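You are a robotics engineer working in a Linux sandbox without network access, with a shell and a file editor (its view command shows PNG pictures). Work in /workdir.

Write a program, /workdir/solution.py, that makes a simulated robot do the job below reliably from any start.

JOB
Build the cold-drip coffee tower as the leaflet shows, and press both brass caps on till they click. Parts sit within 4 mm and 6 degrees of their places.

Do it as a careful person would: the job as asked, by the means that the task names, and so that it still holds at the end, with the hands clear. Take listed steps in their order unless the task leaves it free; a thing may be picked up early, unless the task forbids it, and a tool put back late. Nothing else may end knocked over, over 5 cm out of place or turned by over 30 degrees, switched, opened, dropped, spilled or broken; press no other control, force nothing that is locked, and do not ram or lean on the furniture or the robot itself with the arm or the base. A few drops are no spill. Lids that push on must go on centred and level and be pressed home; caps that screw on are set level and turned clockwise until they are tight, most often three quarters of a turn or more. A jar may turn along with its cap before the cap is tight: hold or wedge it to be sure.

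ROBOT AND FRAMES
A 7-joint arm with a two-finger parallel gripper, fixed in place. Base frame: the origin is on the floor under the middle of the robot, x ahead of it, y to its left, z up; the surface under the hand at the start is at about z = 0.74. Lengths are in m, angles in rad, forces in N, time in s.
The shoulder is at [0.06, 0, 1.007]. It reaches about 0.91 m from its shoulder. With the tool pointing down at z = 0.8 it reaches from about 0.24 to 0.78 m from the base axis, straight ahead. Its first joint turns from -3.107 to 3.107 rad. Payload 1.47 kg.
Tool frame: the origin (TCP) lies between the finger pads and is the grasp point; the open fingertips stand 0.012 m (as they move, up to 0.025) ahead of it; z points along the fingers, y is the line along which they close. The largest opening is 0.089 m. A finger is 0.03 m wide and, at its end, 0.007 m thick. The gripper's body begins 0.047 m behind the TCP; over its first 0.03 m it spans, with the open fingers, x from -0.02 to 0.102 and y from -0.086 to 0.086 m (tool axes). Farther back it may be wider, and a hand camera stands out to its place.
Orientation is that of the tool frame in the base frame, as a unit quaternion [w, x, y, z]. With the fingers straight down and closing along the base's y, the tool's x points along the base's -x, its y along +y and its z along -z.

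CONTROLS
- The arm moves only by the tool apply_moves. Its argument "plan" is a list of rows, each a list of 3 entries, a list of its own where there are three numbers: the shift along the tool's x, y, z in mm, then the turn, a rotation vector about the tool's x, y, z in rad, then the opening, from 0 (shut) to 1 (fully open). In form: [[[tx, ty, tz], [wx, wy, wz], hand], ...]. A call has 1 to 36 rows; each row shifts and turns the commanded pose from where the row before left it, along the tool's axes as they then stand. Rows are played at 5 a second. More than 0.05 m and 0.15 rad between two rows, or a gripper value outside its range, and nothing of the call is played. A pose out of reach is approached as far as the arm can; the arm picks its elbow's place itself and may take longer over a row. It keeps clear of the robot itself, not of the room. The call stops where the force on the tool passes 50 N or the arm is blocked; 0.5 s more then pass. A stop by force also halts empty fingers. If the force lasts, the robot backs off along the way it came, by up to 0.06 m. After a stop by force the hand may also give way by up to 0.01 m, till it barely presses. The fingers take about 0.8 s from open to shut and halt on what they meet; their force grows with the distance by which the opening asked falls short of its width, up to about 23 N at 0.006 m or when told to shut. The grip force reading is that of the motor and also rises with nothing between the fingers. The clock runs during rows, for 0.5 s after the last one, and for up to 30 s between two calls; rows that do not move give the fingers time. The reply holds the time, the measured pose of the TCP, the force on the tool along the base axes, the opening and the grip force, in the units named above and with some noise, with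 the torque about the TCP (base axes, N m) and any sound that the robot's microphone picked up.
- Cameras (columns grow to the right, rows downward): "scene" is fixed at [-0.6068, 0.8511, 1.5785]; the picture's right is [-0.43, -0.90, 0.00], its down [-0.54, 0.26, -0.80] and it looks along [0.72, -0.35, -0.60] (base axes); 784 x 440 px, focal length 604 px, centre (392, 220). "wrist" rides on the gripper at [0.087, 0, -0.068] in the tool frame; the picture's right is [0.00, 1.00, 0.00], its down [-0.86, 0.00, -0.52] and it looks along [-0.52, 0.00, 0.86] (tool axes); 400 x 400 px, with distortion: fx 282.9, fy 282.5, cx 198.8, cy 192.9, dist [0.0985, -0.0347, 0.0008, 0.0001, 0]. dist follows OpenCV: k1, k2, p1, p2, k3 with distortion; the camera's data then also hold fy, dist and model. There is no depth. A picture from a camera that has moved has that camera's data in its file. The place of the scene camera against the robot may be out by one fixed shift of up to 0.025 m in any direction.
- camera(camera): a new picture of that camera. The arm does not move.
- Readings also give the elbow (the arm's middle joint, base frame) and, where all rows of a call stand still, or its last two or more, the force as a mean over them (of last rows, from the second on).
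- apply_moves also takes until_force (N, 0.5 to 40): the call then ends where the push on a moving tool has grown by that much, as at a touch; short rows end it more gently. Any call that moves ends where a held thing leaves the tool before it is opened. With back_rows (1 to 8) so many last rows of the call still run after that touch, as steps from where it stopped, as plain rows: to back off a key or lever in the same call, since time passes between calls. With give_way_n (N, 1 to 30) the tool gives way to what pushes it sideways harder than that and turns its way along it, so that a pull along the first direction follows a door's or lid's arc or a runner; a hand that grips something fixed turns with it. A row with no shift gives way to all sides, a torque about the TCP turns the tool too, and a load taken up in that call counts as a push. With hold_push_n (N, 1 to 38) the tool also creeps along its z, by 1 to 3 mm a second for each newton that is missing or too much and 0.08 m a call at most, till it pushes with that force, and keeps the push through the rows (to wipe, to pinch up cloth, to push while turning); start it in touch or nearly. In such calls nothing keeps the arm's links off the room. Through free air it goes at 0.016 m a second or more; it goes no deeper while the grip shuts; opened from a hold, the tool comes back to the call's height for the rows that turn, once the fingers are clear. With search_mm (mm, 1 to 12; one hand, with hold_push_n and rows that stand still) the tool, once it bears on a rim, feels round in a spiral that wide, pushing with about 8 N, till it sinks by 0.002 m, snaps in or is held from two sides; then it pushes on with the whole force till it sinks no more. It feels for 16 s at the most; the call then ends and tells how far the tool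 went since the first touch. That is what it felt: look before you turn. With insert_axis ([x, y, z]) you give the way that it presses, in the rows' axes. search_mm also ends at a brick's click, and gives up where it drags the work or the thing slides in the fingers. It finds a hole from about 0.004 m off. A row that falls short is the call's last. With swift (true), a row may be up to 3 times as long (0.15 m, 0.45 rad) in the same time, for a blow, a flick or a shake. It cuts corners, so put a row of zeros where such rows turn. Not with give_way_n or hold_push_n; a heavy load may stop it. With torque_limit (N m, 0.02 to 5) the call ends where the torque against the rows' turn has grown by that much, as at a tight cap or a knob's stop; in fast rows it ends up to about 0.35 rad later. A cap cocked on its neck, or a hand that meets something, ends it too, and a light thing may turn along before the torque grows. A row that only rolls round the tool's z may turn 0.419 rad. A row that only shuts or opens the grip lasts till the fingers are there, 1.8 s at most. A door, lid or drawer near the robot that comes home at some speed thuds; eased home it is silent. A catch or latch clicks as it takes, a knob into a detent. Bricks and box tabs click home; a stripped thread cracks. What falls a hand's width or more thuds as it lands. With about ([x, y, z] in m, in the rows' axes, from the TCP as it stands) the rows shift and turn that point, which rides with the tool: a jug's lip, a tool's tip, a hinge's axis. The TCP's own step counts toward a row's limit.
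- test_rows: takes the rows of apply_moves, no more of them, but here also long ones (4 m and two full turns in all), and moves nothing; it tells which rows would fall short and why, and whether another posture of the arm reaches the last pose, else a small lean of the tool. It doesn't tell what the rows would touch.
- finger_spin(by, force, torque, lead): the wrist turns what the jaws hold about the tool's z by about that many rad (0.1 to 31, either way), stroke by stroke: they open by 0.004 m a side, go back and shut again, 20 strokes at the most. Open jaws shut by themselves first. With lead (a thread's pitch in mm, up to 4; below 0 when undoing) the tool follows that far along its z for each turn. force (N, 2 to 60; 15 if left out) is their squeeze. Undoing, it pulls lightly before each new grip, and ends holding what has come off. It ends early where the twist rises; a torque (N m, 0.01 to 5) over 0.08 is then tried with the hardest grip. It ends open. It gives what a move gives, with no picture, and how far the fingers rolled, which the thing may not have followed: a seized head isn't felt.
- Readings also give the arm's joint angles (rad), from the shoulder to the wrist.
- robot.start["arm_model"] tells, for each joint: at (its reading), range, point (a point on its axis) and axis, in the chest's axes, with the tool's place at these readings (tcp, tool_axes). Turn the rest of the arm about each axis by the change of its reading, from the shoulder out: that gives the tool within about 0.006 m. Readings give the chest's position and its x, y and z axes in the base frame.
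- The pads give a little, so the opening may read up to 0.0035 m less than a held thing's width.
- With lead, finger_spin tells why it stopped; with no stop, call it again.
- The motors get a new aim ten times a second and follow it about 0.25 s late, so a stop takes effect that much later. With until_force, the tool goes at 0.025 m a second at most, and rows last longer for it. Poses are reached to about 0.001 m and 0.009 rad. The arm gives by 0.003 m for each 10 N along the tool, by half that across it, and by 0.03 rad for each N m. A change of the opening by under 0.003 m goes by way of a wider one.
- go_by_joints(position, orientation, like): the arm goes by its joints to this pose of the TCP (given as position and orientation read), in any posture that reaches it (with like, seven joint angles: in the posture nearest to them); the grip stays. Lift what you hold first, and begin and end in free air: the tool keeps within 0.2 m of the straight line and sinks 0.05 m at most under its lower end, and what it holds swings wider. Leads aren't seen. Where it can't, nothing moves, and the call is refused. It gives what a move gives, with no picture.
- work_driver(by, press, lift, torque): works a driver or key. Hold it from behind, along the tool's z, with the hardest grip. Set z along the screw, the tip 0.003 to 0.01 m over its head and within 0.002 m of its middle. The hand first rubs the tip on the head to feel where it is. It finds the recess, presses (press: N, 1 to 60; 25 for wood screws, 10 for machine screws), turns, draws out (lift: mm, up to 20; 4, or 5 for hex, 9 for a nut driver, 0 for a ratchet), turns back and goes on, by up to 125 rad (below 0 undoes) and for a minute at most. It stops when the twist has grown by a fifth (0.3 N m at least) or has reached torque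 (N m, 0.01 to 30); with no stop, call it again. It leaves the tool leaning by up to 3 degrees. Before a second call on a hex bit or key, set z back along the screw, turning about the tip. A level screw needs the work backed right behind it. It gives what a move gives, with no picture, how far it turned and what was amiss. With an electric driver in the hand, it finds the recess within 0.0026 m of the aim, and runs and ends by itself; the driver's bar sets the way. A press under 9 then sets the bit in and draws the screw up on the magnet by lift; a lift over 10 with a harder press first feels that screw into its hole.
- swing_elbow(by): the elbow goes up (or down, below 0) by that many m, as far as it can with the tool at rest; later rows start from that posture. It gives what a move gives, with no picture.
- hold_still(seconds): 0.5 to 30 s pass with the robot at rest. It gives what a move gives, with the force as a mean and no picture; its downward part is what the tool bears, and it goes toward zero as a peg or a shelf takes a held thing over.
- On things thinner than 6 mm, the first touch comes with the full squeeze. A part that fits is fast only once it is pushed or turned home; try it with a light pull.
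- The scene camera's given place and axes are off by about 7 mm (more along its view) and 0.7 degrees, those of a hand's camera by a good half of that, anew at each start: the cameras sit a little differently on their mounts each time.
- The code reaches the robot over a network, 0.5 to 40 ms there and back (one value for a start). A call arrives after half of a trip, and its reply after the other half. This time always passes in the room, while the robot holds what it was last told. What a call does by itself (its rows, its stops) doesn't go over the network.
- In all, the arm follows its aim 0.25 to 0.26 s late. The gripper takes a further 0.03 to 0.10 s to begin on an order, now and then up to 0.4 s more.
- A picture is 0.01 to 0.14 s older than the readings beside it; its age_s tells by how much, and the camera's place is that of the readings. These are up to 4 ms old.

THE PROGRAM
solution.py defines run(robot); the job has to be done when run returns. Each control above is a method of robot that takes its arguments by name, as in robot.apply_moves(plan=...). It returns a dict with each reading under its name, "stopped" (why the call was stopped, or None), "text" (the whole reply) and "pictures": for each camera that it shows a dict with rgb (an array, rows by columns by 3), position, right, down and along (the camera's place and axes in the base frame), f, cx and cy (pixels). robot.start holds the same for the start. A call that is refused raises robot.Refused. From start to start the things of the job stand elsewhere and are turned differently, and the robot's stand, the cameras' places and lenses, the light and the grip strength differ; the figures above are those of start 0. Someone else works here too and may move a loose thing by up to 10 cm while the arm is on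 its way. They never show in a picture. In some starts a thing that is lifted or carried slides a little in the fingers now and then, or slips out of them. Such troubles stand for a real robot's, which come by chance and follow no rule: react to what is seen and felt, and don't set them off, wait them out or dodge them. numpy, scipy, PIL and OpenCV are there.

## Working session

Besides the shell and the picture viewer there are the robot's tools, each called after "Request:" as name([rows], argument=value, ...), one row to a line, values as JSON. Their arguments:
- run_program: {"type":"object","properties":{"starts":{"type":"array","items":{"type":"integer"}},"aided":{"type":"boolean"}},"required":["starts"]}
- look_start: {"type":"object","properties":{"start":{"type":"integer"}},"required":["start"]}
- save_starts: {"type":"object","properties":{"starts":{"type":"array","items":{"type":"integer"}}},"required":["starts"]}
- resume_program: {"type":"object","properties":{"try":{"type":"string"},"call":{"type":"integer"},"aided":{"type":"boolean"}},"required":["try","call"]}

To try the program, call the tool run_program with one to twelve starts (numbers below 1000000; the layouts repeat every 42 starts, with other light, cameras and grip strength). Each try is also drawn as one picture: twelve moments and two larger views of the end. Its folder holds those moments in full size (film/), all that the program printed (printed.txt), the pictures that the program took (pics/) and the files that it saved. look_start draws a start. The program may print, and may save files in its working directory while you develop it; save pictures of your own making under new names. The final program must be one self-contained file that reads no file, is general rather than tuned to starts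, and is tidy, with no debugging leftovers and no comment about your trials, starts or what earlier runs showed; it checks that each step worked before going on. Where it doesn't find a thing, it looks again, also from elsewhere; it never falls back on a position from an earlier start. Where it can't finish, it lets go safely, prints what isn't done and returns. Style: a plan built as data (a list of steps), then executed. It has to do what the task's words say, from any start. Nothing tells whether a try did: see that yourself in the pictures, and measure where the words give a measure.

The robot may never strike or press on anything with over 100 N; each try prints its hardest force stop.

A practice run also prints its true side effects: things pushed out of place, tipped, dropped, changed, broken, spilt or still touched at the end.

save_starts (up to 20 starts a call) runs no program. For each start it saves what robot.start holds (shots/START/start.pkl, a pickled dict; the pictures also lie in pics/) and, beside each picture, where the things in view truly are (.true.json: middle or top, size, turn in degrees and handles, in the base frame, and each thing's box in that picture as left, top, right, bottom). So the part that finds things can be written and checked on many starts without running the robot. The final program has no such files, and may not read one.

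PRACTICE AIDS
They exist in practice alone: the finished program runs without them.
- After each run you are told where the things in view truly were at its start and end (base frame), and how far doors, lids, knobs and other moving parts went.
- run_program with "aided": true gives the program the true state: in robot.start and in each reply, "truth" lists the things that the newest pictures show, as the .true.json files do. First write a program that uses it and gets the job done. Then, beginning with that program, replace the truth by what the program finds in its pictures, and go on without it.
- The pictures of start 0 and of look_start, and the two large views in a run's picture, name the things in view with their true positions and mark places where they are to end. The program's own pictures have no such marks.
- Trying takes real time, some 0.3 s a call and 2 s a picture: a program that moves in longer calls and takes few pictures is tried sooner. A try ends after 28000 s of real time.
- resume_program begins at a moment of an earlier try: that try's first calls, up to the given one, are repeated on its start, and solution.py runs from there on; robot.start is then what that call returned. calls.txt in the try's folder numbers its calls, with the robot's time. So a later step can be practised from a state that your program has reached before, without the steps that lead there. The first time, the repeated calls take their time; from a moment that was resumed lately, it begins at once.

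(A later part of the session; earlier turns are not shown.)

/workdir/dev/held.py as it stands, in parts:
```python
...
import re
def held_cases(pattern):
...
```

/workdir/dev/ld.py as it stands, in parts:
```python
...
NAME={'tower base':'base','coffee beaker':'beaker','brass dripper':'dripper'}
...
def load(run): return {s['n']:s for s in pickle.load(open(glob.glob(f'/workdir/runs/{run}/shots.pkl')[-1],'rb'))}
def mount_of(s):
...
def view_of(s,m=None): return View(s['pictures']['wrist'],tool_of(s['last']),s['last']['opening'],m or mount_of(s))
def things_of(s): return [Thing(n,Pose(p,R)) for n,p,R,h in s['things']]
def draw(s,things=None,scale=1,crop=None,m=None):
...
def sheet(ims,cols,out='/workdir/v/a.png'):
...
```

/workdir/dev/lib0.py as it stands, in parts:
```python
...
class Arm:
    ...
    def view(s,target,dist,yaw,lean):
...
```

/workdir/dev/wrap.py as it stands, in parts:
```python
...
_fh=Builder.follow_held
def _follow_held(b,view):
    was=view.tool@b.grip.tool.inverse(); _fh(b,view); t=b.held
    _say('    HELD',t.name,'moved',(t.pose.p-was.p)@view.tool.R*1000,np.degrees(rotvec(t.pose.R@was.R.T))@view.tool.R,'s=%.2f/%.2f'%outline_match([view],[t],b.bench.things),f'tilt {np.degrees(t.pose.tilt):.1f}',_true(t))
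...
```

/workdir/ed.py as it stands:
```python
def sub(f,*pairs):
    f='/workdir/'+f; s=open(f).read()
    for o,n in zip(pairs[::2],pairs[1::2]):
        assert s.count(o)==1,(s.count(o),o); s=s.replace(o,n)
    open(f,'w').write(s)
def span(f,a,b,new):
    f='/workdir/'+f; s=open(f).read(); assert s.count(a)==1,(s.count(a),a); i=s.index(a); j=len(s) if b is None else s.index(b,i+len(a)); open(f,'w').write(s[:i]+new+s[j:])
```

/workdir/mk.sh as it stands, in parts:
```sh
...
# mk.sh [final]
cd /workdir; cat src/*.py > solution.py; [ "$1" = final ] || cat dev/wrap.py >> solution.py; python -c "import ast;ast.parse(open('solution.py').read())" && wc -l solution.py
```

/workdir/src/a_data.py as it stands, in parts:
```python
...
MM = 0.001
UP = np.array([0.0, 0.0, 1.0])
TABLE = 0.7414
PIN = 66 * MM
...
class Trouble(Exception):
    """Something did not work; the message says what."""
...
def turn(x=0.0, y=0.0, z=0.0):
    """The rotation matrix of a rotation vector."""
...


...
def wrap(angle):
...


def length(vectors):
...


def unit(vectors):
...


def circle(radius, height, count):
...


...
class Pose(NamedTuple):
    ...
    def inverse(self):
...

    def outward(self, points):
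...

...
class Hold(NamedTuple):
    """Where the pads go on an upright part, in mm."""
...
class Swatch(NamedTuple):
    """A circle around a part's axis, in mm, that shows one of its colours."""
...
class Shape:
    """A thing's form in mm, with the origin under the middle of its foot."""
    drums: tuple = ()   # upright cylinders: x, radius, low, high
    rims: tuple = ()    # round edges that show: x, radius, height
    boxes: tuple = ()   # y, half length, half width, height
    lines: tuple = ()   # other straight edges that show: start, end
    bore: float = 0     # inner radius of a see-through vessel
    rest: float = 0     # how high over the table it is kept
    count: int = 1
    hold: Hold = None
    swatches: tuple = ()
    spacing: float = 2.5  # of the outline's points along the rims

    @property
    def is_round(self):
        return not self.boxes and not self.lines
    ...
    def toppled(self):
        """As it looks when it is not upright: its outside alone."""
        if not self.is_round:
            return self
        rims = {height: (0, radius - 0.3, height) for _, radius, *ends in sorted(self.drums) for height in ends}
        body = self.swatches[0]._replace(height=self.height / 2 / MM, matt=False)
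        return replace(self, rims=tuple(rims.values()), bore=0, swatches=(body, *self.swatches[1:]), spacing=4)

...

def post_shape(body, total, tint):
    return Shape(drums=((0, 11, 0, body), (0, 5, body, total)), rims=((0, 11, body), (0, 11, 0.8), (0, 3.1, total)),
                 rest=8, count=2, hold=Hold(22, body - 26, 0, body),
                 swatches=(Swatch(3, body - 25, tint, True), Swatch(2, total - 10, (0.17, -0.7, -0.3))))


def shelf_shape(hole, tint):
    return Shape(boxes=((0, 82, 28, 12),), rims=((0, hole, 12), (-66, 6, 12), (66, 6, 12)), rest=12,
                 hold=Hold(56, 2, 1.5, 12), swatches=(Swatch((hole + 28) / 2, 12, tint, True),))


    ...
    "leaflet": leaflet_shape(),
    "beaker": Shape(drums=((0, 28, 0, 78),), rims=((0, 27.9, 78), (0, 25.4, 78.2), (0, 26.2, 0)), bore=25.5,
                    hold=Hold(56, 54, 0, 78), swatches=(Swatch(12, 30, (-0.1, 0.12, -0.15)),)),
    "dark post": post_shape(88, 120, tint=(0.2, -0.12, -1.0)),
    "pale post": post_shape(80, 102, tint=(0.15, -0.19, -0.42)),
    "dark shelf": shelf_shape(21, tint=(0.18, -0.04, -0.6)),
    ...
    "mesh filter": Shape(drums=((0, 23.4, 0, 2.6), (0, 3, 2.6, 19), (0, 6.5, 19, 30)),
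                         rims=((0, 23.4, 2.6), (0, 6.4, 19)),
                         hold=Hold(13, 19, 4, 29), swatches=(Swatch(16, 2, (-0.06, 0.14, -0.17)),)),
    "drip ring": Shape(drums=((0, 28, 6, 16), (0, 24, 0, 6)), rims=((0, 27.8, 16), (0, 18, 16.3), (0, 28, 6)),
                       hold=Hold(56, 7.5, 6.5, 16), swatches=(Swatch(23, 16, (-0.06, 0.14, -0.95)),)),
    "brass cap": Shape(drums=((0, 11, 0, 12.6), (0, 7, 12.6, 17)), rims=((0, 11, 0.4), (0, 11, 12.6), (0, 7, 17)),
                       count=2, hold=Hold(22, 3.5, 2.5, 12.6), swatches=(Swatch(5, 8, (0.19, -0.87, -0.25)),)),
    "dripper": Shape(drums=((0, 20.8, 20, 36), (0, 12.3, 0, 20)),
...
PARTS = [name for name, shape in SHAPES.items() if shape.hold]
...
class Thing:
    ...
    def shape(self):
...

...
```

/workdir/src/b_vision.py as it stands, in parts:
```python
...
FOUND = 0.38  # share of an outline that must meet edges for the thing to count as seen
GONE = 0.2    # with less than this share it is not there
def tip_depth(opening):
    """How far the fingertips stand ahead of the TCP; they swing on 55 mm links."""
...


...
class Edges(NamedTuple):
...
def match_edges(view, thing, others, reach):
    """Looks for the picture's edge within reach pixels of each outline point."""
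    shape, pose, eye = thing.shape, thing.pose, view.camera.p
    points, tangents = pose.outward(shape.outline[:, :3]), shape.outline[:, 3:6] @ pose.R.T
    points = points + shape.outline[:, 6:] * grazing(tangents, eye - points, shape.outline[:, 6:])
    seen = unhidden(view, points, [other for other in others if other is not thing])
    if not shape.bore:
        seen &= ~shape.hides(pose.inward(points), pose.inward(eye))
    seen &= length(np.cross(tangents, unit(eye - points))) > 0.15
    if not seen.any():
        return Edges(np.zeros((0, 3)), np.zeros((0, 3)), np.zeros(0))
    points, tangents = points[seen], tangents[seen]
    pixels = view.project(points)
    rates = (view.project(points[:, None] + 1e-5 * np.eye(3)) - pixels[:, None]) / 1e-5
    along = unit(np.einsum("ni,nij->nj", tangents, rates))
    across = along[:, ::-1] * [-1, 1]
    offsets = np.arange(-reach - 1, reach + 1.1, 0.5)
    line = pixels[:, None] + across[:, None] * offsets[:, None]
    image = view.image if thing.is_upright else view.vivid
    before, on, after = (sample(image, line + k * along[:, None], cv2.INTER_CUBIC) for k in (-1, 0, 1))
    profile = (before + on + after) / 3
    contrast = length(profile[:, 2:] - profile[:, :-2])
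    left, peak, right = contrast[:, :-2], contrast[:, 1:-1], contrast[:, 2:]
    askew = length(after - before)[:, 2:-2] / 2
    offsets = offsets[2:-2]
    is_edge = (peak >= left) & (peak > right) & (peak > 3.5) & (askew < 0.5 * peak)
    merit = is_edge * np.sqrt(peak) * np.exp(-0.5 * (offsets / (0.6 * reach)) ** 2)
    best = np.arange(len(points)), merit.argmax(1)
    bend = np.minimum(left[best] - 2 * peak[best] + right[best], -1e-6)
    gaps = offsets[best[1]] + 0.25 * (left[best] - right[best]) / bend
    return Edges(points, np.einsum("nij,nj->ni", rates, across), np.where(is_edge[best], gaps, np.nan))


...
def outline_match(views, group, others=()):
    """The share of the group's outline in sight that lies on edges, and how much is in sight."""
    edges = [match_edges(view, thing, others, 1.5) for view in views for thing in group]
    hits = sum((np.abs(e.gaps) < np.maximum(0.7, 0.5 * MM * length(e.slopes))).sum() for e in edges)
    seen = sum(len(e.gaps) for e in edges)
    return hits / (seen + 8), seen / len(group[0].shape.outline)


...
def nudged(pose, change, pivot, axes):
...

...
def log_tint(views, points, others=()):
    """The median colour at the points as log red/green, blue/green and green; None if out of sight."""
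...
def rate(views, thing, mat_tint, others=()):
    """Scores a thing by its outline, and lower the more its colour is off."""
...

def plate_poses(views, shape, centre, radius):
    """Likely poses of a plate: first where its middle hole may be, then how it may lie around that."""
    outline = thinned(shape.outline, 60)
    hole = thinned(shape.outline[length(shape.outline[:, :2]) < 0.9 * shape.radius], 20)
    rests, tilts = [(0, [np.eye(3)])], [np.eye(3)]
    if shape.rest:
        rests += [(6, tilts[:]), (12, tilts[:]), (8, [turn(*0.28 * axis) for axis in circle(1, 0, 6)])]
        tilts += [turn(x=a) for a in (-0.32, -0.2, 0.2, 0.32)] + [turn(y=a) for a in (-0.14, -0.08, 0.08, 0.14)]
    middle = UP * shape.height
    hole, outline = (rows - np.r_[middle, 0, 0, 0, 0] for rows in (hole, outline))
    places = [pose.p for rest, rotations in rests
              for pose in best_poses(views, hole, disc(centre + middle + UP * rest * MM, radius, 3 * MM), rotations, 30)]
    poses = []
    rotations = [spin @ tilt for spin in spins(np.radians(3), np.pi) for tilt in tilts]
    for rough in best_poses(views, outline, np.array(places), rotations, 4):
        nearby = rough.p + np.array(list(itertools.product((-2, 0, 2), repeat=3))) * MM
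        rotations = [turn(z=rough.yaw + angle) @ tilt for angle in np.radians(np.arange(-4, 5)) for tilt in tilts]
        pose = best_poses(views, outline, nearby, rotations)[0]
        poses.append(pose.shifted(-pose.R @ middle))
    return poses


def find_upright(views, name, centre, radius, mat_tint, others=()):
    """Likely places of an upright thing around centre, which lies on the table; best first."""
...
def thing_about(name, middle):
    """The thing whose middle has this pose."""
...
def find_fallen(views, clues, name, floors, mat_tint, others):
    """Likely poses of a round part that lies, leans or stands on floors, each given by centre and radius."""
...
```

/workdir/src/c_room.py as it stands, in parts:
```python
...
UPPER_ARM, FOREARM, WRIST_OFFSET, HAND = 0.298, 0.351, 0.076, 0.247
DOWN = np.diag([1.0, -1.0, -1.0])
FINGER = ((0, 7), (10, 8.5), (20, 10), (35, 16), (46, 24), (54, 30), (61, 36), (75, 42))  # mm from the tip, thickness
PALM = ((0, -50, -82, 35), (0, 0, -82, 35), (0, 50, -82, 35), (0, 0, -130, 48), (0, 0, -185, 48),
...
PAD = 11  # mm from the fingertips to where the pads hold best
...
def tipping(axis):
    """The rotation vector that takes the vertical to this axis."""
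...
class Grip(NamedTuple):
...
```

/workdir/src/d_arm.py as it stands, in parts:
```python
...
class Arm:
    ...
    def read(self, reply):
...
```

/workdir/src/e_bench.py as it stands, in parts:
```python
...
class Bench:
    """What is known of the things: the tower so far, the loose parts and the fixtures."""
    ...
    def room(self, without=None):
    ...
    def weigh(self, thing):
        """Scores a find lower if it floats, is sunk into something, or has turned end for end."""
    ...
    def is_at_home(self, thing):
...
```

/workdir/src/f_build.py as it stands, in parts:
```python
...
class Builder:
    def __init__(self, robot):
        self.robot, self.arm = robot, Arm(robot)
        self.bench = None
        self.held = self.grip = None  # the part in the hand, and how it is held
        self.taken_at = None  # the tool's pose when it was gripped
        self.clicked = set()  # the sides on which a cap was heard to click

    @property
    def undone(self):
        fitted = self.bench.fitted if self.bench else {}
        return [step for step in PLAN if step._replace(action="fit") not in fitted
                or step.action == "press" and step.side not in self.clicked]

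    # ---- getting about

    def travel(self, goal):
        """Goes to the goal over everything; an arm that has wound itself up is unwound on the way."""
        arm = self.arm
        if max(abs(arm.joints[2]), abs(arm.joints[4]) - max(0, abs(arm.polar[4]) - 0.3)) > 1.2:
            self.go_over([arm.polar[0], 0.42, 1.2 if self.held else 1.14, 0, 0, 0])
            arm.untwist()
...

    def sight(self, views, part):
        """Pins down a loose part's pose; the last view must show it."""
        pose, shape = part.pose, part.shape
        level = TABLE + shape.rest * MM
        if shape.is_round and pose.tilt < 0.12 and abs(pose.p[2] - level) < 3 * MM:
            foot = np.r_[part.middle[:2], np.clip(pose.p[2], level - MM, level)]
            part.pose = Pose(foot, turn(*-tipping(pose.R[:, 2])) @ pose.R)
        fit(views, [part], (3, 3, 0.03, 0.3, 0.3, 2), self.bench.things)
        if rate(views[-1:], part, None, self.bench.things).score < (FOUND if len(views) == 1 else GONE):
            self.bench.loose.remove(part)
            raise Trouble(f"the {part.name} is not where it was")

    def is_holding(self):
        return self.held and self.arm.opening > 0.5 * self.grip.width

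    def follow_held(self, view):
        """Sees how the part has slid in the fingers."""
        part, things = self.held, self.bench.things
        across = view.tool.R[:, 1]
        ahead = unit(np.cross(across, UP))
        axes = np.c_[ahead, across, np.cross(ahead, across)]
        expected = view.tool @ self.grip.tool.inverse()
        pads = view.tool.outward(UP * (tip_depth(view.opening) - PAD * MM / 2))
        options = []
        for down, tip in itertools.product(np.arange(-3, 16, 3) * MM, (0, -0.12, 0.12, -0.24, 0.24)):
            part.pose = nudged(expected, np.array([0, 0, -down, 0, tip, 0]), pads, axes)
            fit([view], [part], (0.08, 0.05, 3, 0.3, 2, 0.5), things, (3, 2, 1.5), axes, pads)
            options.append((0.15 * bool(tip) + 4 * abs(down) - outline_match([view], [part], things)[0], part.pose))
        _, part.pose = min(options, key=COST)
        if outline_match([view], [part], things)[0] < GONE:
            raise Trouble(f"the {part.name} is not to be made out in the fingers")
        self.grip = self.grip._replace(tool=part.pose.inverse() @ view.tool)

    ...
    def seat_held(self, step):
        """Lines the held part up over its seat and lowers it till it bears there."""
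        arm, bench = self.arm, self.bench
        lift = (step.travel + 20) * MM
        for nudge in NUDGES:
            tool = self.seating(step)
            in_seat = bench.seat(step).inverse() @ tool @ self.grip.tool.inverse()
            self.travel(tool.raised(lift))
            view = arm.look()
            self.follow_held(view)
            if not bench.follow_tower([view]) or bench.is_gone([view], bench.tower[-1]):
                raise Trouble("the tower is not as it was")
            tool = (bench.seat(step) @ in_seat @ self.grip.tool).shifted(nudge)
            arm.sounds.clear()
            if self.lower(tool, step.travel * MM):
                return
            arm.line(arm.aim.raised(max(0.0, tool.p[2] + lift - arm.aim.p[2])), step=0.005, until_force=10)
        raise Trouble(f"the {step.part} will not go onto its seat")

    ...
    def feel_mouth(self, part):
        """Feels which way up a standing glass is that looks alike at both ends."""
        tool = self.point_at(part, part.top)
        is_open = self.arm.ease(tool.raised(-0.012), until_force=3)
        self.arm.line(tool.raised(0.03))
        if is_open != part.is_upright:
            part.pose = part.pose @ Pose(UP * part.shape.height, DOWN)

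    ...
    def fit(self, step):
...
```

```bash
cd /workdir && export OMP_NUM_THREADS=1 OPENBLAS_NUM_THREADS=1 && cat > dev/theld.py <<'E'
exec(open('/workdir/dev/held.py').read())
from collections import defaultdict
from types import SimpleNamespace as NS
D=defaultdict(list); rng=np.random.default_rng(0)
def est(v,T,held,g):
    b=NS(held=held,bench=NS(things=T),grip=Grip(0,g,0,0))
    try: Builder.follow_held(b,v)
    except Trouble: pass
    return held.pose
for run,s,T,held,g,tr in held_cases(sys.argv[1]):
    if tr is None or tr['tilt']>90: continue
    v=view_of(s); ref=est(v,T,held,g); d=(held.middle-tr['centre'])*1000; dt=np.degrees(ref.tilt)-tr['tilt']
    bad=abs(d[2])>2.5 or abs(dt)>1.6
    if bad: print('BAD',run,s['n'],held.name,d,round(dt,1),tr['tilt'])
    row=[bad,outline_match([v],[held],T)[0]]
    across=v.tool.R[:,1]; ahead=unit(np.cross(across,UP)); axes=np.c_[ahead,across,np.cross(ahead,across)]; pads=v.tool.outward(UP*(tip_depth(v.opening)-PAD*MM/2))
    for x,dn,tip in ((rng.choice([-.7,.7]),rng.normal()*.5,0),(rng.normal()*.4,rng.uniform(2,6),0),(rng.normal()*.4,rng.uniform(0,5),rng.choice([-1,1])*rng.uniform(.04,.15))):
        e=nudged(ref,np.array([x*MM,0,dn*MM,0,tip,0]),pads,axes); p=est(v,T,held,e.inverse()@v.tool); dd=(p.p-ref.p)*1000
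        row+=[length(dd[:2])>1.5 or abs(dd[2])>2,length(dd[:2])]
    D[held.name].append(row)
for k,v in D.items(): v=np.array(v,float); print(f'{k:12}',len(v),v[:,::2].sum(0),np.median(v[:,1::2],0))
E
python -W ignore dev/theld.py '01[1-7]_*' > /tmp/a.txt 2>&1 &
sleep 3; python - <<'E'
from ed import *
sub('src/b_vision.py','''    across = along[:, ::-1] * [-1, 1]
    offsets = np.arange(-reach - 1, reach + 1.1, 0.5)
    line = pixels[:, None] + across[:, None] * offsets[:, None]
''','''    across = along[:, ::-1] * [-1, 1]
    slopes = np.einsum("nij,nj->ni", rates, across)
    scale = np.maximum(1, 0.6 * MM * length(slopes))[:, None]
    offsets = np.arange(-reach - 1, reach + 1.1, 0.5)
    line = pixels[:, None] + (across * scale)[:, None] * offsets[:, None]
''','''    return Edges(points, np.einsum("nij,nj->ni", rates, across), np.where(is_edge[best], gaps, np.nan))''',
'''    return Edges(points, slopes / scale, np.where(is_edge[best], gaps, np.nan))''',
'''    """Looks for the picture's edge within reach pixels of each outline point."""''',
'''    """Looks for the picture's edge within reach pixels of each outline point; close up, 0.6 mm count as a pixel."""''',
'''np.maximum(0.7, 0.5 * MM * length(e.slopes))''','0.7')
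E
python -W ignore dev/theld.py '01[1-7]_*' > /tmp/b.txt 2>&1; wait; cat /tmp/a.txt; echo; cat /tmp/b.txt
```

```text
BAD 012_start11 125 mesh filter [0.18 0.23 0.24] 4.8 0
BAD 013_start11 223 brass cap [ 0.22 -0.76  0.34] 1.7 0
BAD 013_start11 305 dripper [ 1.02 -0.44  0.43] -4.7 5
BAD 013_start14 62 dark post [-0.76 -2.31  3.81] 6.7 0
BAD 013_start14 150 mesh filter [0.02 0.44 2.55] 1.1 0
BAD 013_start14 230 pale shelf [-1.3  -0.02 -0.07] -2.1 3
BAD 013_start15 227 grounds cup [0.36 1.05 0.62] -1.9 3
BAD 013_start15 245 mesh filter [ 0.37 -0.61  1.44] 1.7 0
BAD 016_start1 90 dark post [-0.4  -1.08 -4.26] 0.9 1
BAD 016_start9 127 dark shelf [ 0.65  0.14 -0.19] -1.9 2
BAD 017_start1011 124 mesh filter [-0.08 -0.75 -0.12] 1.7 0
BAD 017_start1013 52 dark post [ 0.43 -1.27 -0.05] 5.5 0
beaker       18 [0. 0. 0. 9.] [0.68 0.84 0.46 1.53]
dark post    37 [ 3.  0.  3. 25.] [0.74 0.32 0.21 2.26]
dark shelf   18 [1. 0. 0. 0.] [0.72 0.62 0.3  0.28]
grounds cup  18 [1. 1. 0. 9.] [0.72 0.8  0.4  1.52]
mesh filter  18 [4. 3. 1. 9.] [0.65 0.57 0.26 1.5 ]
drip ring    17 [0. 0. 0. 0.] [0.82 0.9  0.21 0.23]
pale post    33 [ 0.  2.  3. 12.] [0.81 0.25 0.17 0.49]
pale shelf   16 [1. 0. 0. 1.] [0.89 0.64 0.3  0.32]
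brass cap    33 [1. 0. 0. 1.] [0.67 0.71 0.28 0.33]
dripper      14 [1. 0. 0. 4.] [0.82 0.83 0.32 0.98]
water flask  14 [0. 0. 0. 6.] [0.77 0.69 0.27 1.14]
flask lid    16 [0. 1. 0. 3.] [0.69 0.65 0.28 0.7 ]

BAD 013_start11 305 dripper [ 1.06 -0.4   0.53] -4.9 5
BAD 013_start14 230 pale shelf [-1.14 -0.23 -0.57] -2.0 3
BAD 013_start15 227 grounds cup [0.35 1.07 0.65] -1.9 3
BAD 016_start1 90 dark post [-0.43 -1.11 -5.01] 1.1 1
BAD 016_start9 127 dark shelf [ 0.72  0.13 -0.23] -1.9 2
BAD 017_start1011 124 mesh filter [-0.07 -0.74  0.04] 1.6 0
BAD 017_start1013 52 dark post [ 0.41 -1.29  2.68] 5.4 0
beaker       18 [0. 1. 0. 8.] [0.71 0.84 0.35 1.02]
dark post    37 [ 2.  3.  5. 23.] [0.71 0.34 0.2  2.22]
dark shelf   18 [1. 0. 0. 0.] [0.69 0.67 0.33 0.27]
grounds cup  18 [1. 0. 0. 8.] [0.77 0.79 0.39 1.17]
mesh filter  18 [ 1.  1.  1. 10.] [0.61 0.64 0.32 1.56]
drip ring    17 [0. 0. 0. 0.] [0.8  0.91 0.24 0.31]
pale post    33 [0. 0. 0. 8.] [0.83 0.27 0.14 0.18]
pale shelf   16 [1. 0. 0. 2.] [0.84 0.64 0.28 0.29]
brass cap    33 [0. 0. 0. 1.] [0.69 0.7  0.29 0.36]
dripper      14 [1. 0. 0. 3.] [0.83 0.91 0.23 0.81]
water flask  14 [0. 0. 0. 3.] [0.78 0.59 0.23 0.49]
flask lid    16 [0. 1. 0. 2.] [0.68 0.65 0.22 0.56]
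```

```bash
cd /workdir && export OMP_NUM_THREADS=1 OPENBLAS_NUM_THREADS=1 && python - <<'E'
from ed import *
span('src/a_data.py','def post_shape','def shelf_shape','''def post_shape(radius, body, total, tint):
    return Shape(drums=((0, radius, 0, body), (0, 5, body, total)), socket=6,
                 rims=((0, 10.8, body), (0, radius, 0.6), (0, 3.3, total)), spacing=1.5,
                 rest=8, count=2, hold=Hold(22, body - 26, 0, body),
                 swatches=(Swatch(3, body - 25, tint, True), Swatch(2, total - 10, (0.17, -0.7, -0.3))))


''')
sub('src/a_data.py','post_shape(88, 120,','post_shape(10.8, 88, 120,','post_shape(80, 102,','post_shape(11, 80, 102,',
'''    rest: float = 0     # how high''','''    socket: float = 0   # radius of the hole in its underside
    rest: float = 0     # how high''',
'rims=((0, 27.9, 78), (0, 25.4, 78.2), (0, 26.2, 0))','rims=((0, 28, 78), (0, 25.4, 78.3), (0, 26.2, 0))',
'rims=((0, 23.4, 2.6), (0, 6.4, 19))','rims=((0, 23.4, 3), (0, 6.4, 19))')
span('src/f_build.py','        for down, tip in itertools.product(np.arange(-3, 16, 3)','        _, part.pose = min','''        for down, tip in itertools.product(np.arange(-2, 17, 2) * MM, np.linspace(-0.24, 0.24, 9)):
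            part.pose = nudged(expected, np.array([0, 0, -down, 0, tip, 0]), pads, axes)
            fit([view], [part], (0.08, 0.05, 3, 0.3, 2, 0.5), things, (3, 2, 1.5), axes, pads)
            slip = part.pose @ expected.inverse()
            doubt = np.interp(slip.tilt, (0.02, 0.06), (0, 0.1)) + 4 * length(slip.outward(pads) - pads)
            options.append((doubt - outline_match([view], [part], things)[0], part.pose))
''')
E
time (python -W ignore dev/theld.py '01[1-3]_*' > /tmp/a.txt 2>&1 &
python -W ignore dev/theld.py '01[4-7]_*' > /tmp/b.txt 2>&1; wait); cat /tmp/a.txt; echo; cat /tmp/b.txt
```

```text
BAD 012_start13 214 brass cap [-0.16 -0.14 -0.24] 2.2 0
BAD 013_start11 305 dripper [ 1.06 -0.4   0.53] -4.9 5
BAD 013_start14 62 dark post [-0.58 -2.01  2.54] 4.7 0
BAD 013_start14 230 pale shelf [-0.92 -0.65 -2.54] -0.8 3
BAD 013_start15 227 grounds cup [0.35 1.07 0.65] -1.9 3
BAD 013_start4 228 brass cap [ 0.19 -0.3   0.95] 1.6 0
beaker       8 [0. 1. 0. 0.] [0.7  0.86 0.33 0.69]
dark post    17 [1. 0. 0. 4.] [0.73 0.34 0.3  0.28]
dark shelf   8 [0. 0. 0. 0.] [0.67 0.68 0.29 0.46]
grounds cup  8 [1. 0. 0. 0.] [0.78 0.79 0.46 0.39]
mesh filter  8 [0. 0. 1. 2.] [0.66 0.62 0.13 1.27]
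drip ring    7 [0. 0. 0. 0.] [0.8  0.86 0.32 0.46]
pale post    13 [0. 0. 0. 0.] [0.86 0.24 0.11 0.17]
pale shelf   6 [1. 0. 0. 1.] [0.68 0.67 0.29 0.28]
brass cap    14 [2. 0. 0. 0.] [0.69 0.71 0.32 0.56]
dripper      5 [1. 0. 0. 0.] [0.86 0.82 0.34 0.37]
water flask  5 [0. 0. 0. 0.] [0.78 0.61 0.29 0.19]
flask lid    7 [0. 0. 0. 0.] [0.73 0.77 0.34 0.38]

BAD 016_start9 127 dark shelf [ 0.72  0.13 -0.23] -1.9 2
BAD 017_start1008 124 mesh filter [ 0.05 -0.28 -0.42] 2.8 0
BAD 017_start1010 124 mesh filter [-0.72 -0.84 -0.42] 2.6 0
BAD 017_start1015 230 brass cap [-0.07 -1.34  0.24] 1.7 0
beaker       10 [0. 1. 0. 2.] [0.71 0.9  0.3  0.76]
dark post    20 [0. 0. 2. 2.] [0.77 0.35 0.17 0.32]
dark shelf   10 [1. 0. 0. 0.] [0.81 0.66 0.2  0.26]
grounds cup  10 [0. 0. 0. 0.] [0.77 0.77 0.36 0.48]
mesh filter  10 [2. 1. 0. 6.] [0.64 0.7  0.08 1.65]
drip ring    10 [0. 0. 0. 1.] [0.81 0.74 0.36 0.4 ]
pale post    20 [0. 0. 0. 0.] [0.86 0.33 0.18 0.14]
pale shelf   10 [0. 0. 0. 0.] [0.89 0.64 0.27 0.25]
brass cap    19 [1. 0. 0. 0.] [0.72 0.7  0.36 0.23]
dripper      9 [0. 0. 0. 0.] [0.82 0.88 0.47 0.37]
water flask  9 [0. 0. 0. 0.] [0.79 0.61 0.27 0.21]
flask lid    9 [0. 0. 0. 0.] [0.7  0.66 0.2  0.3 ]
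real	7m56.934s
user	13m23.007s
sys	0m0.878s
```

```bash
cd /workdir && export OMP_NUM_THREADS=1 OPENBLAS_NUM_THREADS=1 && python -W ignore - <<'E'
exec(open('dev/held.py').read())
from types import SimpleNamespace as NS
ims=[]
for run,s,T,held,g,tr in held_cases('013_start14'):
    if s['n']!=62: continue
    v=view_of(s); held.pose=v.tool@g.inverse(); print(tr,held.middle)
    ims+=[draw(s,None,2,(v.tool.p-UP*.02,100)),draw(s,[held],2,(v.tool.p-UP*.02,100))]
    fit([v],[held],(.08,.05,3,.3,2,.5),T,(3,2,1.5)); print(outline_match([v],[held],T),held.pose.tilt)
    Builder.follow_held(NS(held=held,bench=NS(things=T),grip=Grip(0,g,0,0)),v); print(outline_match([v],[held],T))
    ims+=[draw(s,[held],2,(v.tool.p-UP*.02,100))]
sheet(ims,3)
E
```

```text
{'name': 'dark post', 'centre': [0.354, 0.544, 0.865], 'size': [0.022, 0.022, 0.12], 'yaw': -20.0, 'tilt': 0, 'foot_top_z': [0.805, 0.925]} [0.35 0.54 0.86]
(np.float64(0.5089285714285714), 0.4928909952606635) 0.0025274369259975465
(np.float64(0.6226415094339622), 0.46445497630331756)
```

View /workdir/v/a.png

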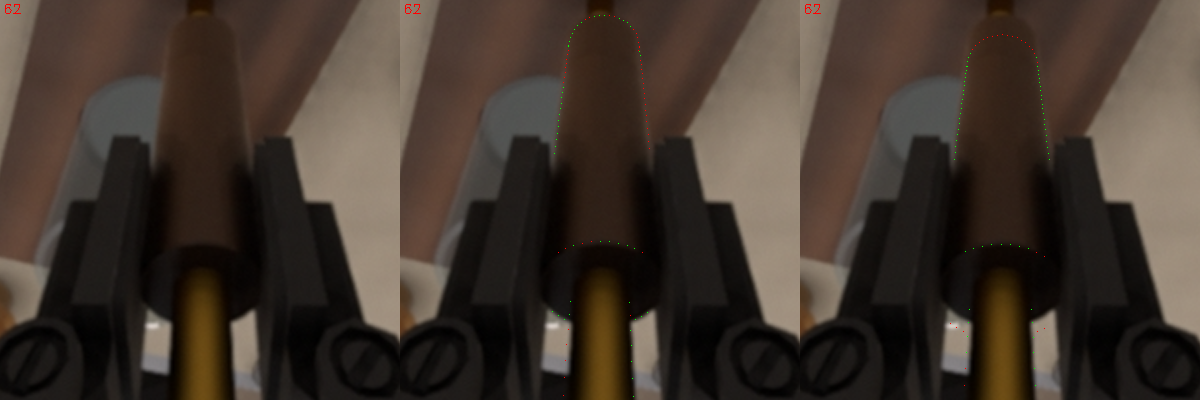

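```bash
cd /workdir && export OMP_NUM_THREADS=1 OPENBLAS_NUM_THREADS=1 && python - <<'E'
from ed import *
sub('src/f_build.py','(0.02, 0.06), (0, 0.1))','(0.015, 0.05), (0, 0.15))',
'''    def follow_held(self, view):
        """Sees how the part has slid in the fingers."""''','''    def follow_held(self, view, grip):
        """Sees how the part has slid in the fingers since it was taken with this grip."""''',
'expected = view.tool @ self.grip.tool.inverse()','expected = view.tool @ grip.tool.inverse()',
'self.grip = self.grip._replace(tool=part.pose.inverse() @ view.tool)','self.grip = grip._replace(tool=part.pose.inverse() @ view.tool)',
'''        arm, bench = self.arm, self.bench
        lift = (step''','''        arm, bench, grip = self.arm, self.bench, self.grip
        lift = (step''','self.follow_held(view)','self.follow_held(view, grip)')
sub('dev/wrap.py','def _follow_held(b,view):\n    was=view.tool@b.grip.tool.inverse(); _fh(b,view)','def _follow_held(b,view,g):\n    was=view.tool@g.tool.inverse(); _fh(b,view,g)')
sub('dev/theld.py','Builder.follow_held(b,v)','Builder.follow_held(b,v,b.grip)')
sub('src/a_data.py','''        body = self.swatches[0]._replace(height=self.height / 2 / MM, matt=False)
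        return replace(self, rims=tuple(rims.values()), bore=0,''','''        socket = [(0, self.socket, 0)] if self.socket else []
        body = self.swatches[0]._replace(height=self.height / 2 / MM, matt=False)
        return replace(self, rims=(*rims.values(), *socket), bore=0,''',
'''                       count=2, hold=Hold(22, 3.5, 2.5, 12.6), swatches=(Swatch(5, 8, (0.19, -0.87, -0.25)),)),''',
'''                       socket=6, count=2,
                       hold=Hold(22, 3.5, 2.5, 12.6), swatches=(Swatch(5, 8, (0.19, -0.87, -0.25)),)),''',
'''"drip ring": Shape(drums=((0, 28, 6, 16), (0, 24, 0, 6)), rims''','''"drip ring": Shape(drums=((0, 28, 6, 16), (0, 24, 0, 6)), socket=18,
                       rims''')
E
cat dev/tlocal.py; cat > dev/tcand.py <<'E'
exec(open('dev/ld.py').read())
run,name=sys.argv[1:3]; ns=list(map(int,sys.argv[3].split(','))); c=np.r_[np.array(list(map(float,sys.argv[4].split(','))))/1000,TABLE]
S=load(run); V=[view_of(S[n]) for n in ns]; T=things_of(S[ns[-1]]); T=[t for t in T if t.name!=name or length((t.middle-c)[:2])>.04]
V0=[view_of(s,mount_of(S[ns[-1]])) for s in list(S.values())[:9]]
mt=log_tint(V0,T[0].pose.outward(np.vstack([circle(r,0,40) for r in (.115,.13,.145)])))
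U=find_upright(V,name,c,.04,mt,T); F=find_fallen(V,V[-3:],name,[(c,.04)],mt,T); b=Bench(T[0]); b.loose=T[1:]
F.sort(key=lambda t:-t.score); seen=[]; ims=[]
for k,t in [('U',U[0])]+[('F',t) for t in F]:
    if k=='F' and any(abs(t.pose.tilt-x)<.05 for x in seen): continue
    if k=='F': seen.append(t.pose.tilt)
    print(k,t.middle*1000,round(np.degrees(t.pose.tilt)),'outline %.2f rated %.2f'%(outline_match(V,[t],T)[0],t.score),'weighed %.2f'%b.weigh(t).score)
    if len(seen)<3: ims+=[draw(S[n],[t],4,(t.middle,30)) for n in ns]
    if len(seen)>3: break
sheet(ims,len(ns))
E
python dev/tcand.py 017_start1012 'brass cap' 258,260,262,264,266,268 324,242
```

```text
__name__='x'; exec(open('/workdir/dev/tfallen.py').read())
def cases():
  for run in '014_start1 014_start2 013_start8 013_start9 014_start3 014_start11 013_start14'.split():
    A,V,old,known,F,mat=scene(run)
    b=Bench(known[0]); up=[t for t in known if t.name in PARTS]; b.fixtures=[t for t in known[1:] if t.name not in PARTS]; b.mat_tint=mat; b.first_views=old
    G=[Thing(n,Pose(p,R)) for f in 'ab' for r,n,p,R in pickle.load(open(f'/workdir/dev/fallen_{f}.pkl','rb')) if r==run]
    for x in F:
        c=np.array(x['centre']); k=min(range(8,len(V),3),key=lambda k:sum(length(v.project(c)-200) for v in V[k:k+3]))
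        g=min(G,key=lambda t:length(t.middle-c)); b.loose=up+[t for t in G if t is not g]; yield run,b,V[k:k+3],x
  for d in sorted(glob.glob('/workdir/runs/01[6-9]_*')):
    L=list(load(d.split('/')[-1]).values()); f=[s for s in L if s['step']][0]; m=mount_of(f); old=[view_of(s,m) for s in L if not s['step']]; seen=set()
    mat=log_tint(old,things_of(f)[0].pose.outward(np.vstack([circle(r,0,40) for r in (.115,.13,.145)]))); A=[s for s in L if 'look_about' in s['who']]
    for k in range(0,len(A)-2,3):
        W=[view_of(s,m) for s in A[k:k+3]]
        for x in A[k+1]['truth']:
            x=dict(x,name=NAME.get(x['name'],x['name']))
            if x['name'] in PARTS and x['tilt']>25 and max(length(v.project(np.array(x['centre']))-[200,160]) for v in W)<90 and tuple(x['centre']) not in seen:
                seen.add(tuple(x['centre'])); th=things_of(A[k]); b=Bench(th[0]); b.loose=[t for t in th if t.name in PARTS]; b.fixtures=[t for t in th[1:] if t.name not in PARTS]; b.mat_tint=mat; b.first_views=old; yield d[-10:],b,W,x
for arg in sys.argv[1:]:
    exec(arg); o=[]
    for run,b,W,x in cases():
        c=np.array(x['centre']); b.missing=lambda:[x['name']]; L=b.leads(W,W,c+[.01,.01,0],.04)
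        o.append(f"{x['name'][:4]}:"+(f"{L[0].score*100:.0f}/{length(L[0].middle-c)*1000:.0f}" if L else '-'))
    print(arg,' '.join(o),flush=True)
U [324.15 241.65 752.03] 1 outline 0.62 rated 0.62 weighed 0.60
F [323.97 241.2  750.18] 175 outline 0.79 rated 0.79 weighed 0.63
F [323.93 241.69 750.61] 178 outline 0.78 rated 0.78 weighed 0.63
F [323.15 241.84 751.16] 172 outline 0.72 rated 0.72 weighed 0.57
F [324.07 241.6  753.55] 1 outline 0.69 rated 0.69 weighed 0.60
```

View /workdir/v/a.png

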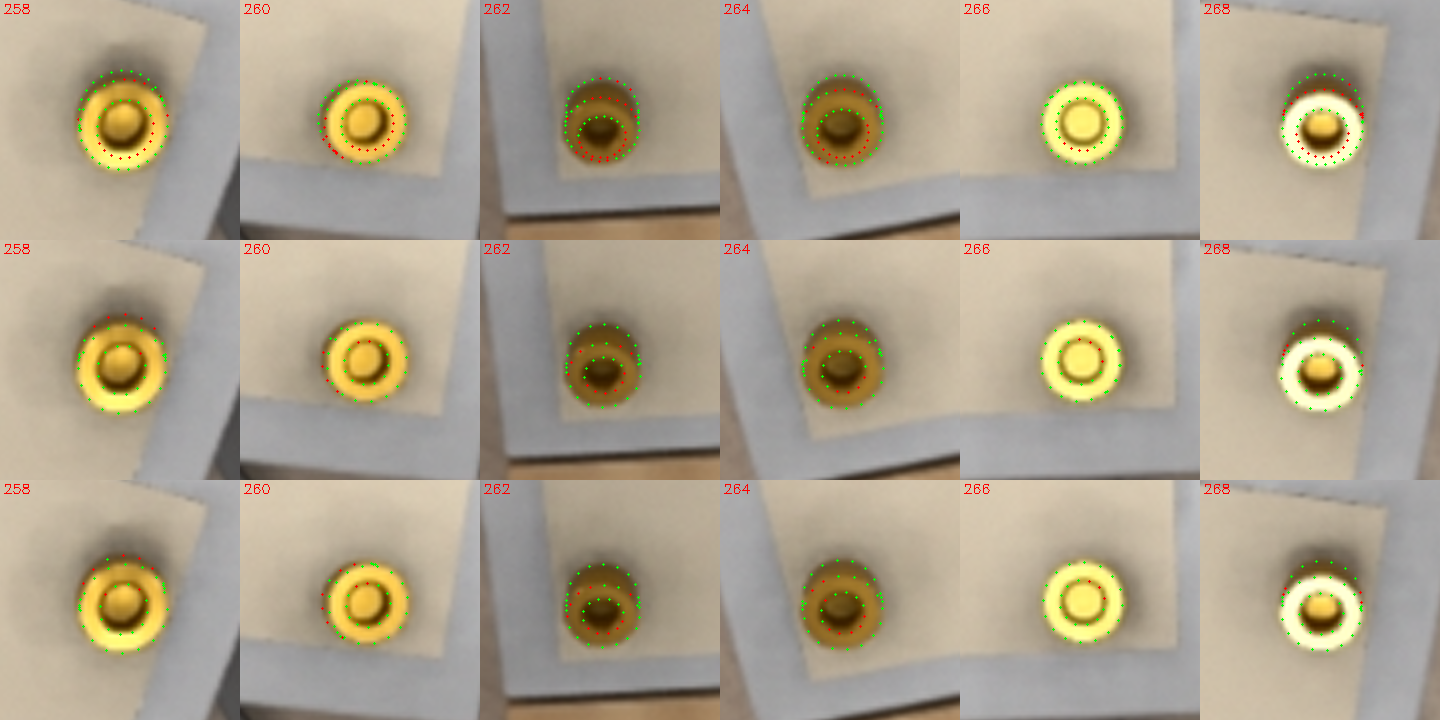

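```bash
cd /workdir && export OMP_NUM_THREADS=1 OPENBLAS_NUM_THREADS=1 && cat > dev/tflip.py <<'E'
exec(open('dev/ld.py').read())
from collections import defaultdict
D=defaultdict(list)
for d in map(os.path.dirname,sorted(glob.glob('/workdir/runs/'+sys.argv[1]+'/shots.pkl'))):
    S=load(d.split('/')[-1]); ns=list(S)
    for a,b in zip(ns,ns[1:]):
        if S[a]['who'].startswith('pick') and S[b]['who'].startswith('pick') and S[b]['truth']:
            V=[view_of(S[a]),view_of(S[b])]; T=things_of(S[b]); tip=V[1].tool.outward([0,0,.012]); p=min([t for t in T if t.name in PARTS],key=lambda t:length((t.middle-tip)[:2]))
            tr=min([x for x in S[a]['truth'] if NAME.get(x['name'],x['name'])==p.name],key=lambda x:length(p.middle-x['centre']),default=None)
            if not p.shape.is_round or not tr: continue
            fit(V,[p],(3,3,.03,.3,.3,2),T)
            q=Thing(p.name,p.pose@Pose(UP*p.shape.height,DOWN)); O=[t for t in T if t is not p]; fit(V,[q],(3,3,.03,.3,.3,2),O)
            s=[outline_match(V,[t],O)[0] for t in (p,q)]
            D[p.name,round(np.degrees(p.pose.tilt)/90),round(tr['tilt']/90)].append(s)
for k,v in sorted(D.items()): v=np.array(v); print(k,len(v),'own min/med',v[:,0].min().round(2),np.median(v[:,0]).round(2),'flip ratio med/max',np.median(v[:,1]/v[:,0]).round(2),(v[:,1]/v[:,0]).max().round(2))
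E
python dev/tflip.py '01[1-7]_*' & python dev/tlocal.py 0; wait
```

```text
('beaker', 0, 0) 29 own min/med 0.67 0.85 flip ratio med/max 0.98 1.08
('brass cap', 0, 0) 60 own min/med 0.0 0.81 flip ratio med/max nan nan
('brass cap', 0, 2) 1 own min/med 0.54 0.54 flip ratio med/max 0.99 0.99
('dark post', 0, 0) 65 own min/med 0.63 0.82 flip ratio med/max 0.56 0.69
('drip ring', 0, 0) 31 own min/med 0.49 0.9 flip ratio med/max 0.39 0.51
('dripper', 0, 0) 31 own min/med 0.52 0.8 flip ratio med/max 0.32 0.56
('dripper', 1, 1) 1 own min/med 0.73 0.73 flip ratio med/max 0.4 0.4
('flask lid', 0, 0) 30 own min/med 0.42 0.79 flip ratio med/max 0.4 0.85
('grounds cup', 0, 0) 32 own min/med 0.55 0.79 flip ratio med/max 0.31 0.62
('grounds cup', 1, 1) 1 own min/med 0.89 0.89 flip ratio med/max 0.32 0.32
('mesh filter', 0, 0) 29 own min/med 0.42 0.7 flip ratio med/max 0.33 0.73
('pale post', 0, 0) 62 own min/med 0.63 0.76 flip ratio med/max 0.68 0.82
('pale post', 1, 1) 5 own min/med 0.81 0.84 flip ratio med/max 0.69 0.75
('water flask', 0, 0) 30 own min/med 0.51 0.8 flip ratio med/max 0.46 0.66
('water flask', 1, 1) 2 own min/med 0.74 0.77 flip ratio med/max 0.58 0.7
0 beak:79/1 drip:65/2 wate:68/1 dark:78/3 drip:71/1 wate:71/0 pale:71/2 beak:74/1 dark:63/6 pale:75/3 pale:71/1 wate:70/0 beak:67/1 pale:65/1 dark:67/2 drip:63/2 drip:59/1 pale:58/1 pale:81/0 drip:55/1 wate:74/1 grou:73/1 pale:77/1 pale:81/1 pale:85/1 wate:75/1 wate:67/1 bras:59/0 bras:62/2 bras:66/1/workdir/dev/tflip.py:15: RuntimeWarning: invalid value encountered in divide
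  for k,v in sorted(D.items()): v=np.array(v); print(k,len(v),'own min/med',v[:,0].min().round(2),np.median(v[:,0]).round(2),'flip ratio med/max',np.median(v[:,1]/v[:,0]).round(2),(v[:,1]/v[:,0]).max().round(2))
```

```bash
cd /workdir && export OMP_NUM_THREADS=1 OPENBLAS_NUM_THREADS=1 && python - <<'E'
from ed import *
span('src/f_build.py','    def sight(self','    def is_holding','''    def sight(self, views, part):
        """Pins down a loose part's pose; the last view must show it, and the same way round."""
        bench, others = self.bench, self.bench.room(part).things
        upended = Thing(part.name, part.upended)
        for option in (part, upended):
            option.pose = levelled(option)
            fit(views, [option], (3, 3, 0.03, 0.3, 0.3, 2), others)
            rate(views[-1:], option, None, others)
        if part.score < (FOUND if len(views) == 1 else GONE):
            bench.loose.remove(part)
            raise Trouble(f"the {part.name} is not where it was")
        if upended.score > 1.15 * part.score and not bench.is_at_home(part):
            part.pose = upended.pose
            raise Trouble(f"the {part.name} is the other way round")

''')
sub('src/f_build.py','part.pose = part.pose @ Pose(UP * part.shape.height, DOWN)','part.pose = part.upended')
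sub('src/a_data.py','''    @property
    def top(self):''','''    @property
    def upended(self):
        return self.pose @ Pose(UP * self.shape.height, DOWN)

    @property
    def top(self):''','TABLE = 0.7414','DOWN = np.diag([1.0, -1.0, -1.0])\nTABLE = 0.7414')
sub('src/c_room.py','DOWN = np.diag([1.0, -1.0, -1.0])\n','')
sub('src/b_vision.py','def plate_poses(','''def levelled(thing):
    """A thing's pose; made exact if it is round and stands on either end, on the table or on its peg."""
    shape, axis = thing.shape, thing.pose.R[:, 2]
    lowest = thing.middle[2] - shape.height / 2
    for level in (TABLE, TABLE + shape.rest * MM):
        if shape.is_round and abs(axis[2]) > 0.993 and abs(lowest - level) < 4 * MM:
            middle = thing.middle + UP * (np.clip(lowest, level - MM, level) - lowest)
            return thing_about(thing.name, Pose(middle, turn(*-tipping(axis * np.sign(axis[2]))) @ thing.pose.R)).pose
    return thing.pose


def plate_poses(''')
sub('dev/tflip.py',"            fit(V,[p],(3,3,.03,.3,.3,2),T)\n","            p.pose=levelled(p); fit(V,[p],(3,3,.03,.3,.3,2),T)\n","s=[outline_match(V,[t],O)[0] for t in (p,q)]\n            D[p.name,round(np.degrees(p.pose.tilt)/90),round(tr['tilt']/90)].append(s)","D[p.name,round(np.degrees(p.pose.tilt)/90),round(tr['tilt']/90)]+=[[outline_match([v],[t],O)[0]+.01 for t in (p,q)] for v in V]")
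E
python dev/tflip.py '01[1-7]_*'
```

```text
('beaker', 0, 0) 58 own min/med 0.44 0.84 flip ratio med/max 0.95 1.2
('brass cap', 0, 0) 120 own min/med 0.01 0.78 flip ratio med/max 0.34 1.0
('brass cap', 0, 2) 2 own min/med 0.38 0.4 flip ratio med/max 1.7 1.77
('dark post', 0, 0) 130 own min/med 0.01 0.81 flip ratio med/max 0.54 1.03
('drip ring', 0, 0) 62 own min/med 0.01 0.89 flip ratio med/max 0.4 1.0
('dripper', 0, 0) 62 own min/med 0.01 0.78 flip ratio med/max 0.33 1.0
('dripper', 1, 1) 2 own min/med 0.68 0.69 flip ratio med/max 0.41 0.56
('flask lid', 0, 0) 60 own min/med 0.01 0.76 flip ratio med/max 0.45 1.0
('grounds cup', 0, 0) 64 own min/med 0.01 0.79 flip ratio med/max 0.32 1.0
('grounds cup', 1, 1) 2 own min/med 0.8 0.83 flip ratio med/max 0.34 0.36
('mesh filter', 0, 0) 58 own min/med 0.01 0.63 flip ratio med/max 0.39 1.0
('pale post', 0, 0) 124 own min/med 0.01 0.76 flip ratio med/max 0.67 1.0
('pale post', 1, 1) 10 own min/med 0.75 0.83 flip ratio med/max 0.68 0.84
('water flask', 0, 0) 60 own min/med 0.01 0.79 flip ratio med/max 0.46 1.0
('water flask', 1, 1) 4 own min/med 0.69 0.76 flip ratio med/max 0.57 0.74
```

```bash
cd /workdir && export OMP_NUM_THREADS=1 && python - <<'E'
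from ed import *
sub('src/f_build.py','upended.score > 1.15 *','upended.score > 1.3 *')
E
awk '$1>=521' runs/017_start1012/log.txt | grep -E "LEAD|TAKE|TROUBLE|sight|look " | cut -c1-150 | head -26; python - <<'E'
exec(open('dev/ld.py').read())
S=load('017_start1012'); ns=[n for n in S if n>325][:10]
T=things_of(S[[n for n in ns if S[n]['who'].startswith('pick')][0]]); c=[t for t in T if t.name=='brass cap'][-1]; print(c.middle)
sheet([draw(S[n],[c],2,(c.middle,70)) for n in ns],5)
E
```

```text
 521.8 TROUBLE the brass cap will not go onto its seat
 541.0 #335 look look_from_above<look_about<take_stock
 544.7 #337 look look_from_above<look_about<take_stock
 548.5 #339 look look_from_above<look_about<take_stock
 548.5     LEAD r=0.04 c=3 brass cap s=0.64 at [117.5 447.9 751.3] tilt 0.2 dT=[-0.5 -0.1  1.3] tiltT=180
 553.1 #342 look look_from_above<look_about<take_stock
 556.9 #344 look look_from_above<look_about<take_stock
 560.7 #346 look look_from_above<look_about<take_stock
 560.7     TAKE brass cap cost 0.3/0.0 [ 0.   0.  28.5] [0. 0.] lean -0.00 w 34 spare 207 yaw -0.0
 570.2 #348 look pick<fit<attempt
 570.2     fit sight brass cap moved [ 0.3  0.3 -0. ] [-0.  0. -0.] s=0.37/0.85 tilt 0.0 dT=[-0.3  0.2 -0.1] tiltT=180
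 570.2 TROUBLE the brass cap is not where it was
 578.0 #353 look look_from_above<look_about<take_stock
 581.7 #355 look look_from_above<look_about<take_stock
 585.5 #357 look look_from_above<look_about<take_stock
 585.5     LEAD r=0.04 c=3 brass cap s=0.74 at [117.6 447.5 751.4] tilt 0.3 dT=[-0.4 -0.5  1.4] tiltT=180
 585.5     TAKE brass cap cost 0.3/0.0 [ 0.   0.  28.5] [0. 0.] lean -0.00 w 34 spare 207 yaw -0.0
 591.4 #359 look pick<fit<attempt
 591.4 TROUBLE the brass cap is not where it was
 599.2 #364 look look_from_above<look_about<take_stock
 603.0 #366 look look_from_above<look_about<take_stock
 606.7 #368 look look_from_above<look_about<take_stock
 606.7     LEAD r=0.04 c=3 brass cap s=0.38 at [105.1 496.5 757.3] tilt 47.7 dT=[ 0.1 -0.5  7.3] tiltT=180
 606.7     TAKE brass cap cost 0.4/0.0 [-20.1   0.   13.3] [  0. -60.] lean 0.21 w 34 spare 195 yaw 0.3
 613.7 #370 look pick<move_aside<fit
 613.7     fit sight brass cap moved [ 0.2  0.  -0. ] [-0.  -0.   0.1] s=0.33/0.82 tilt 47.7 dT=[ 0.2 -0.5  7.3] tiltT=180
[0.12 0.45 0.75]
```

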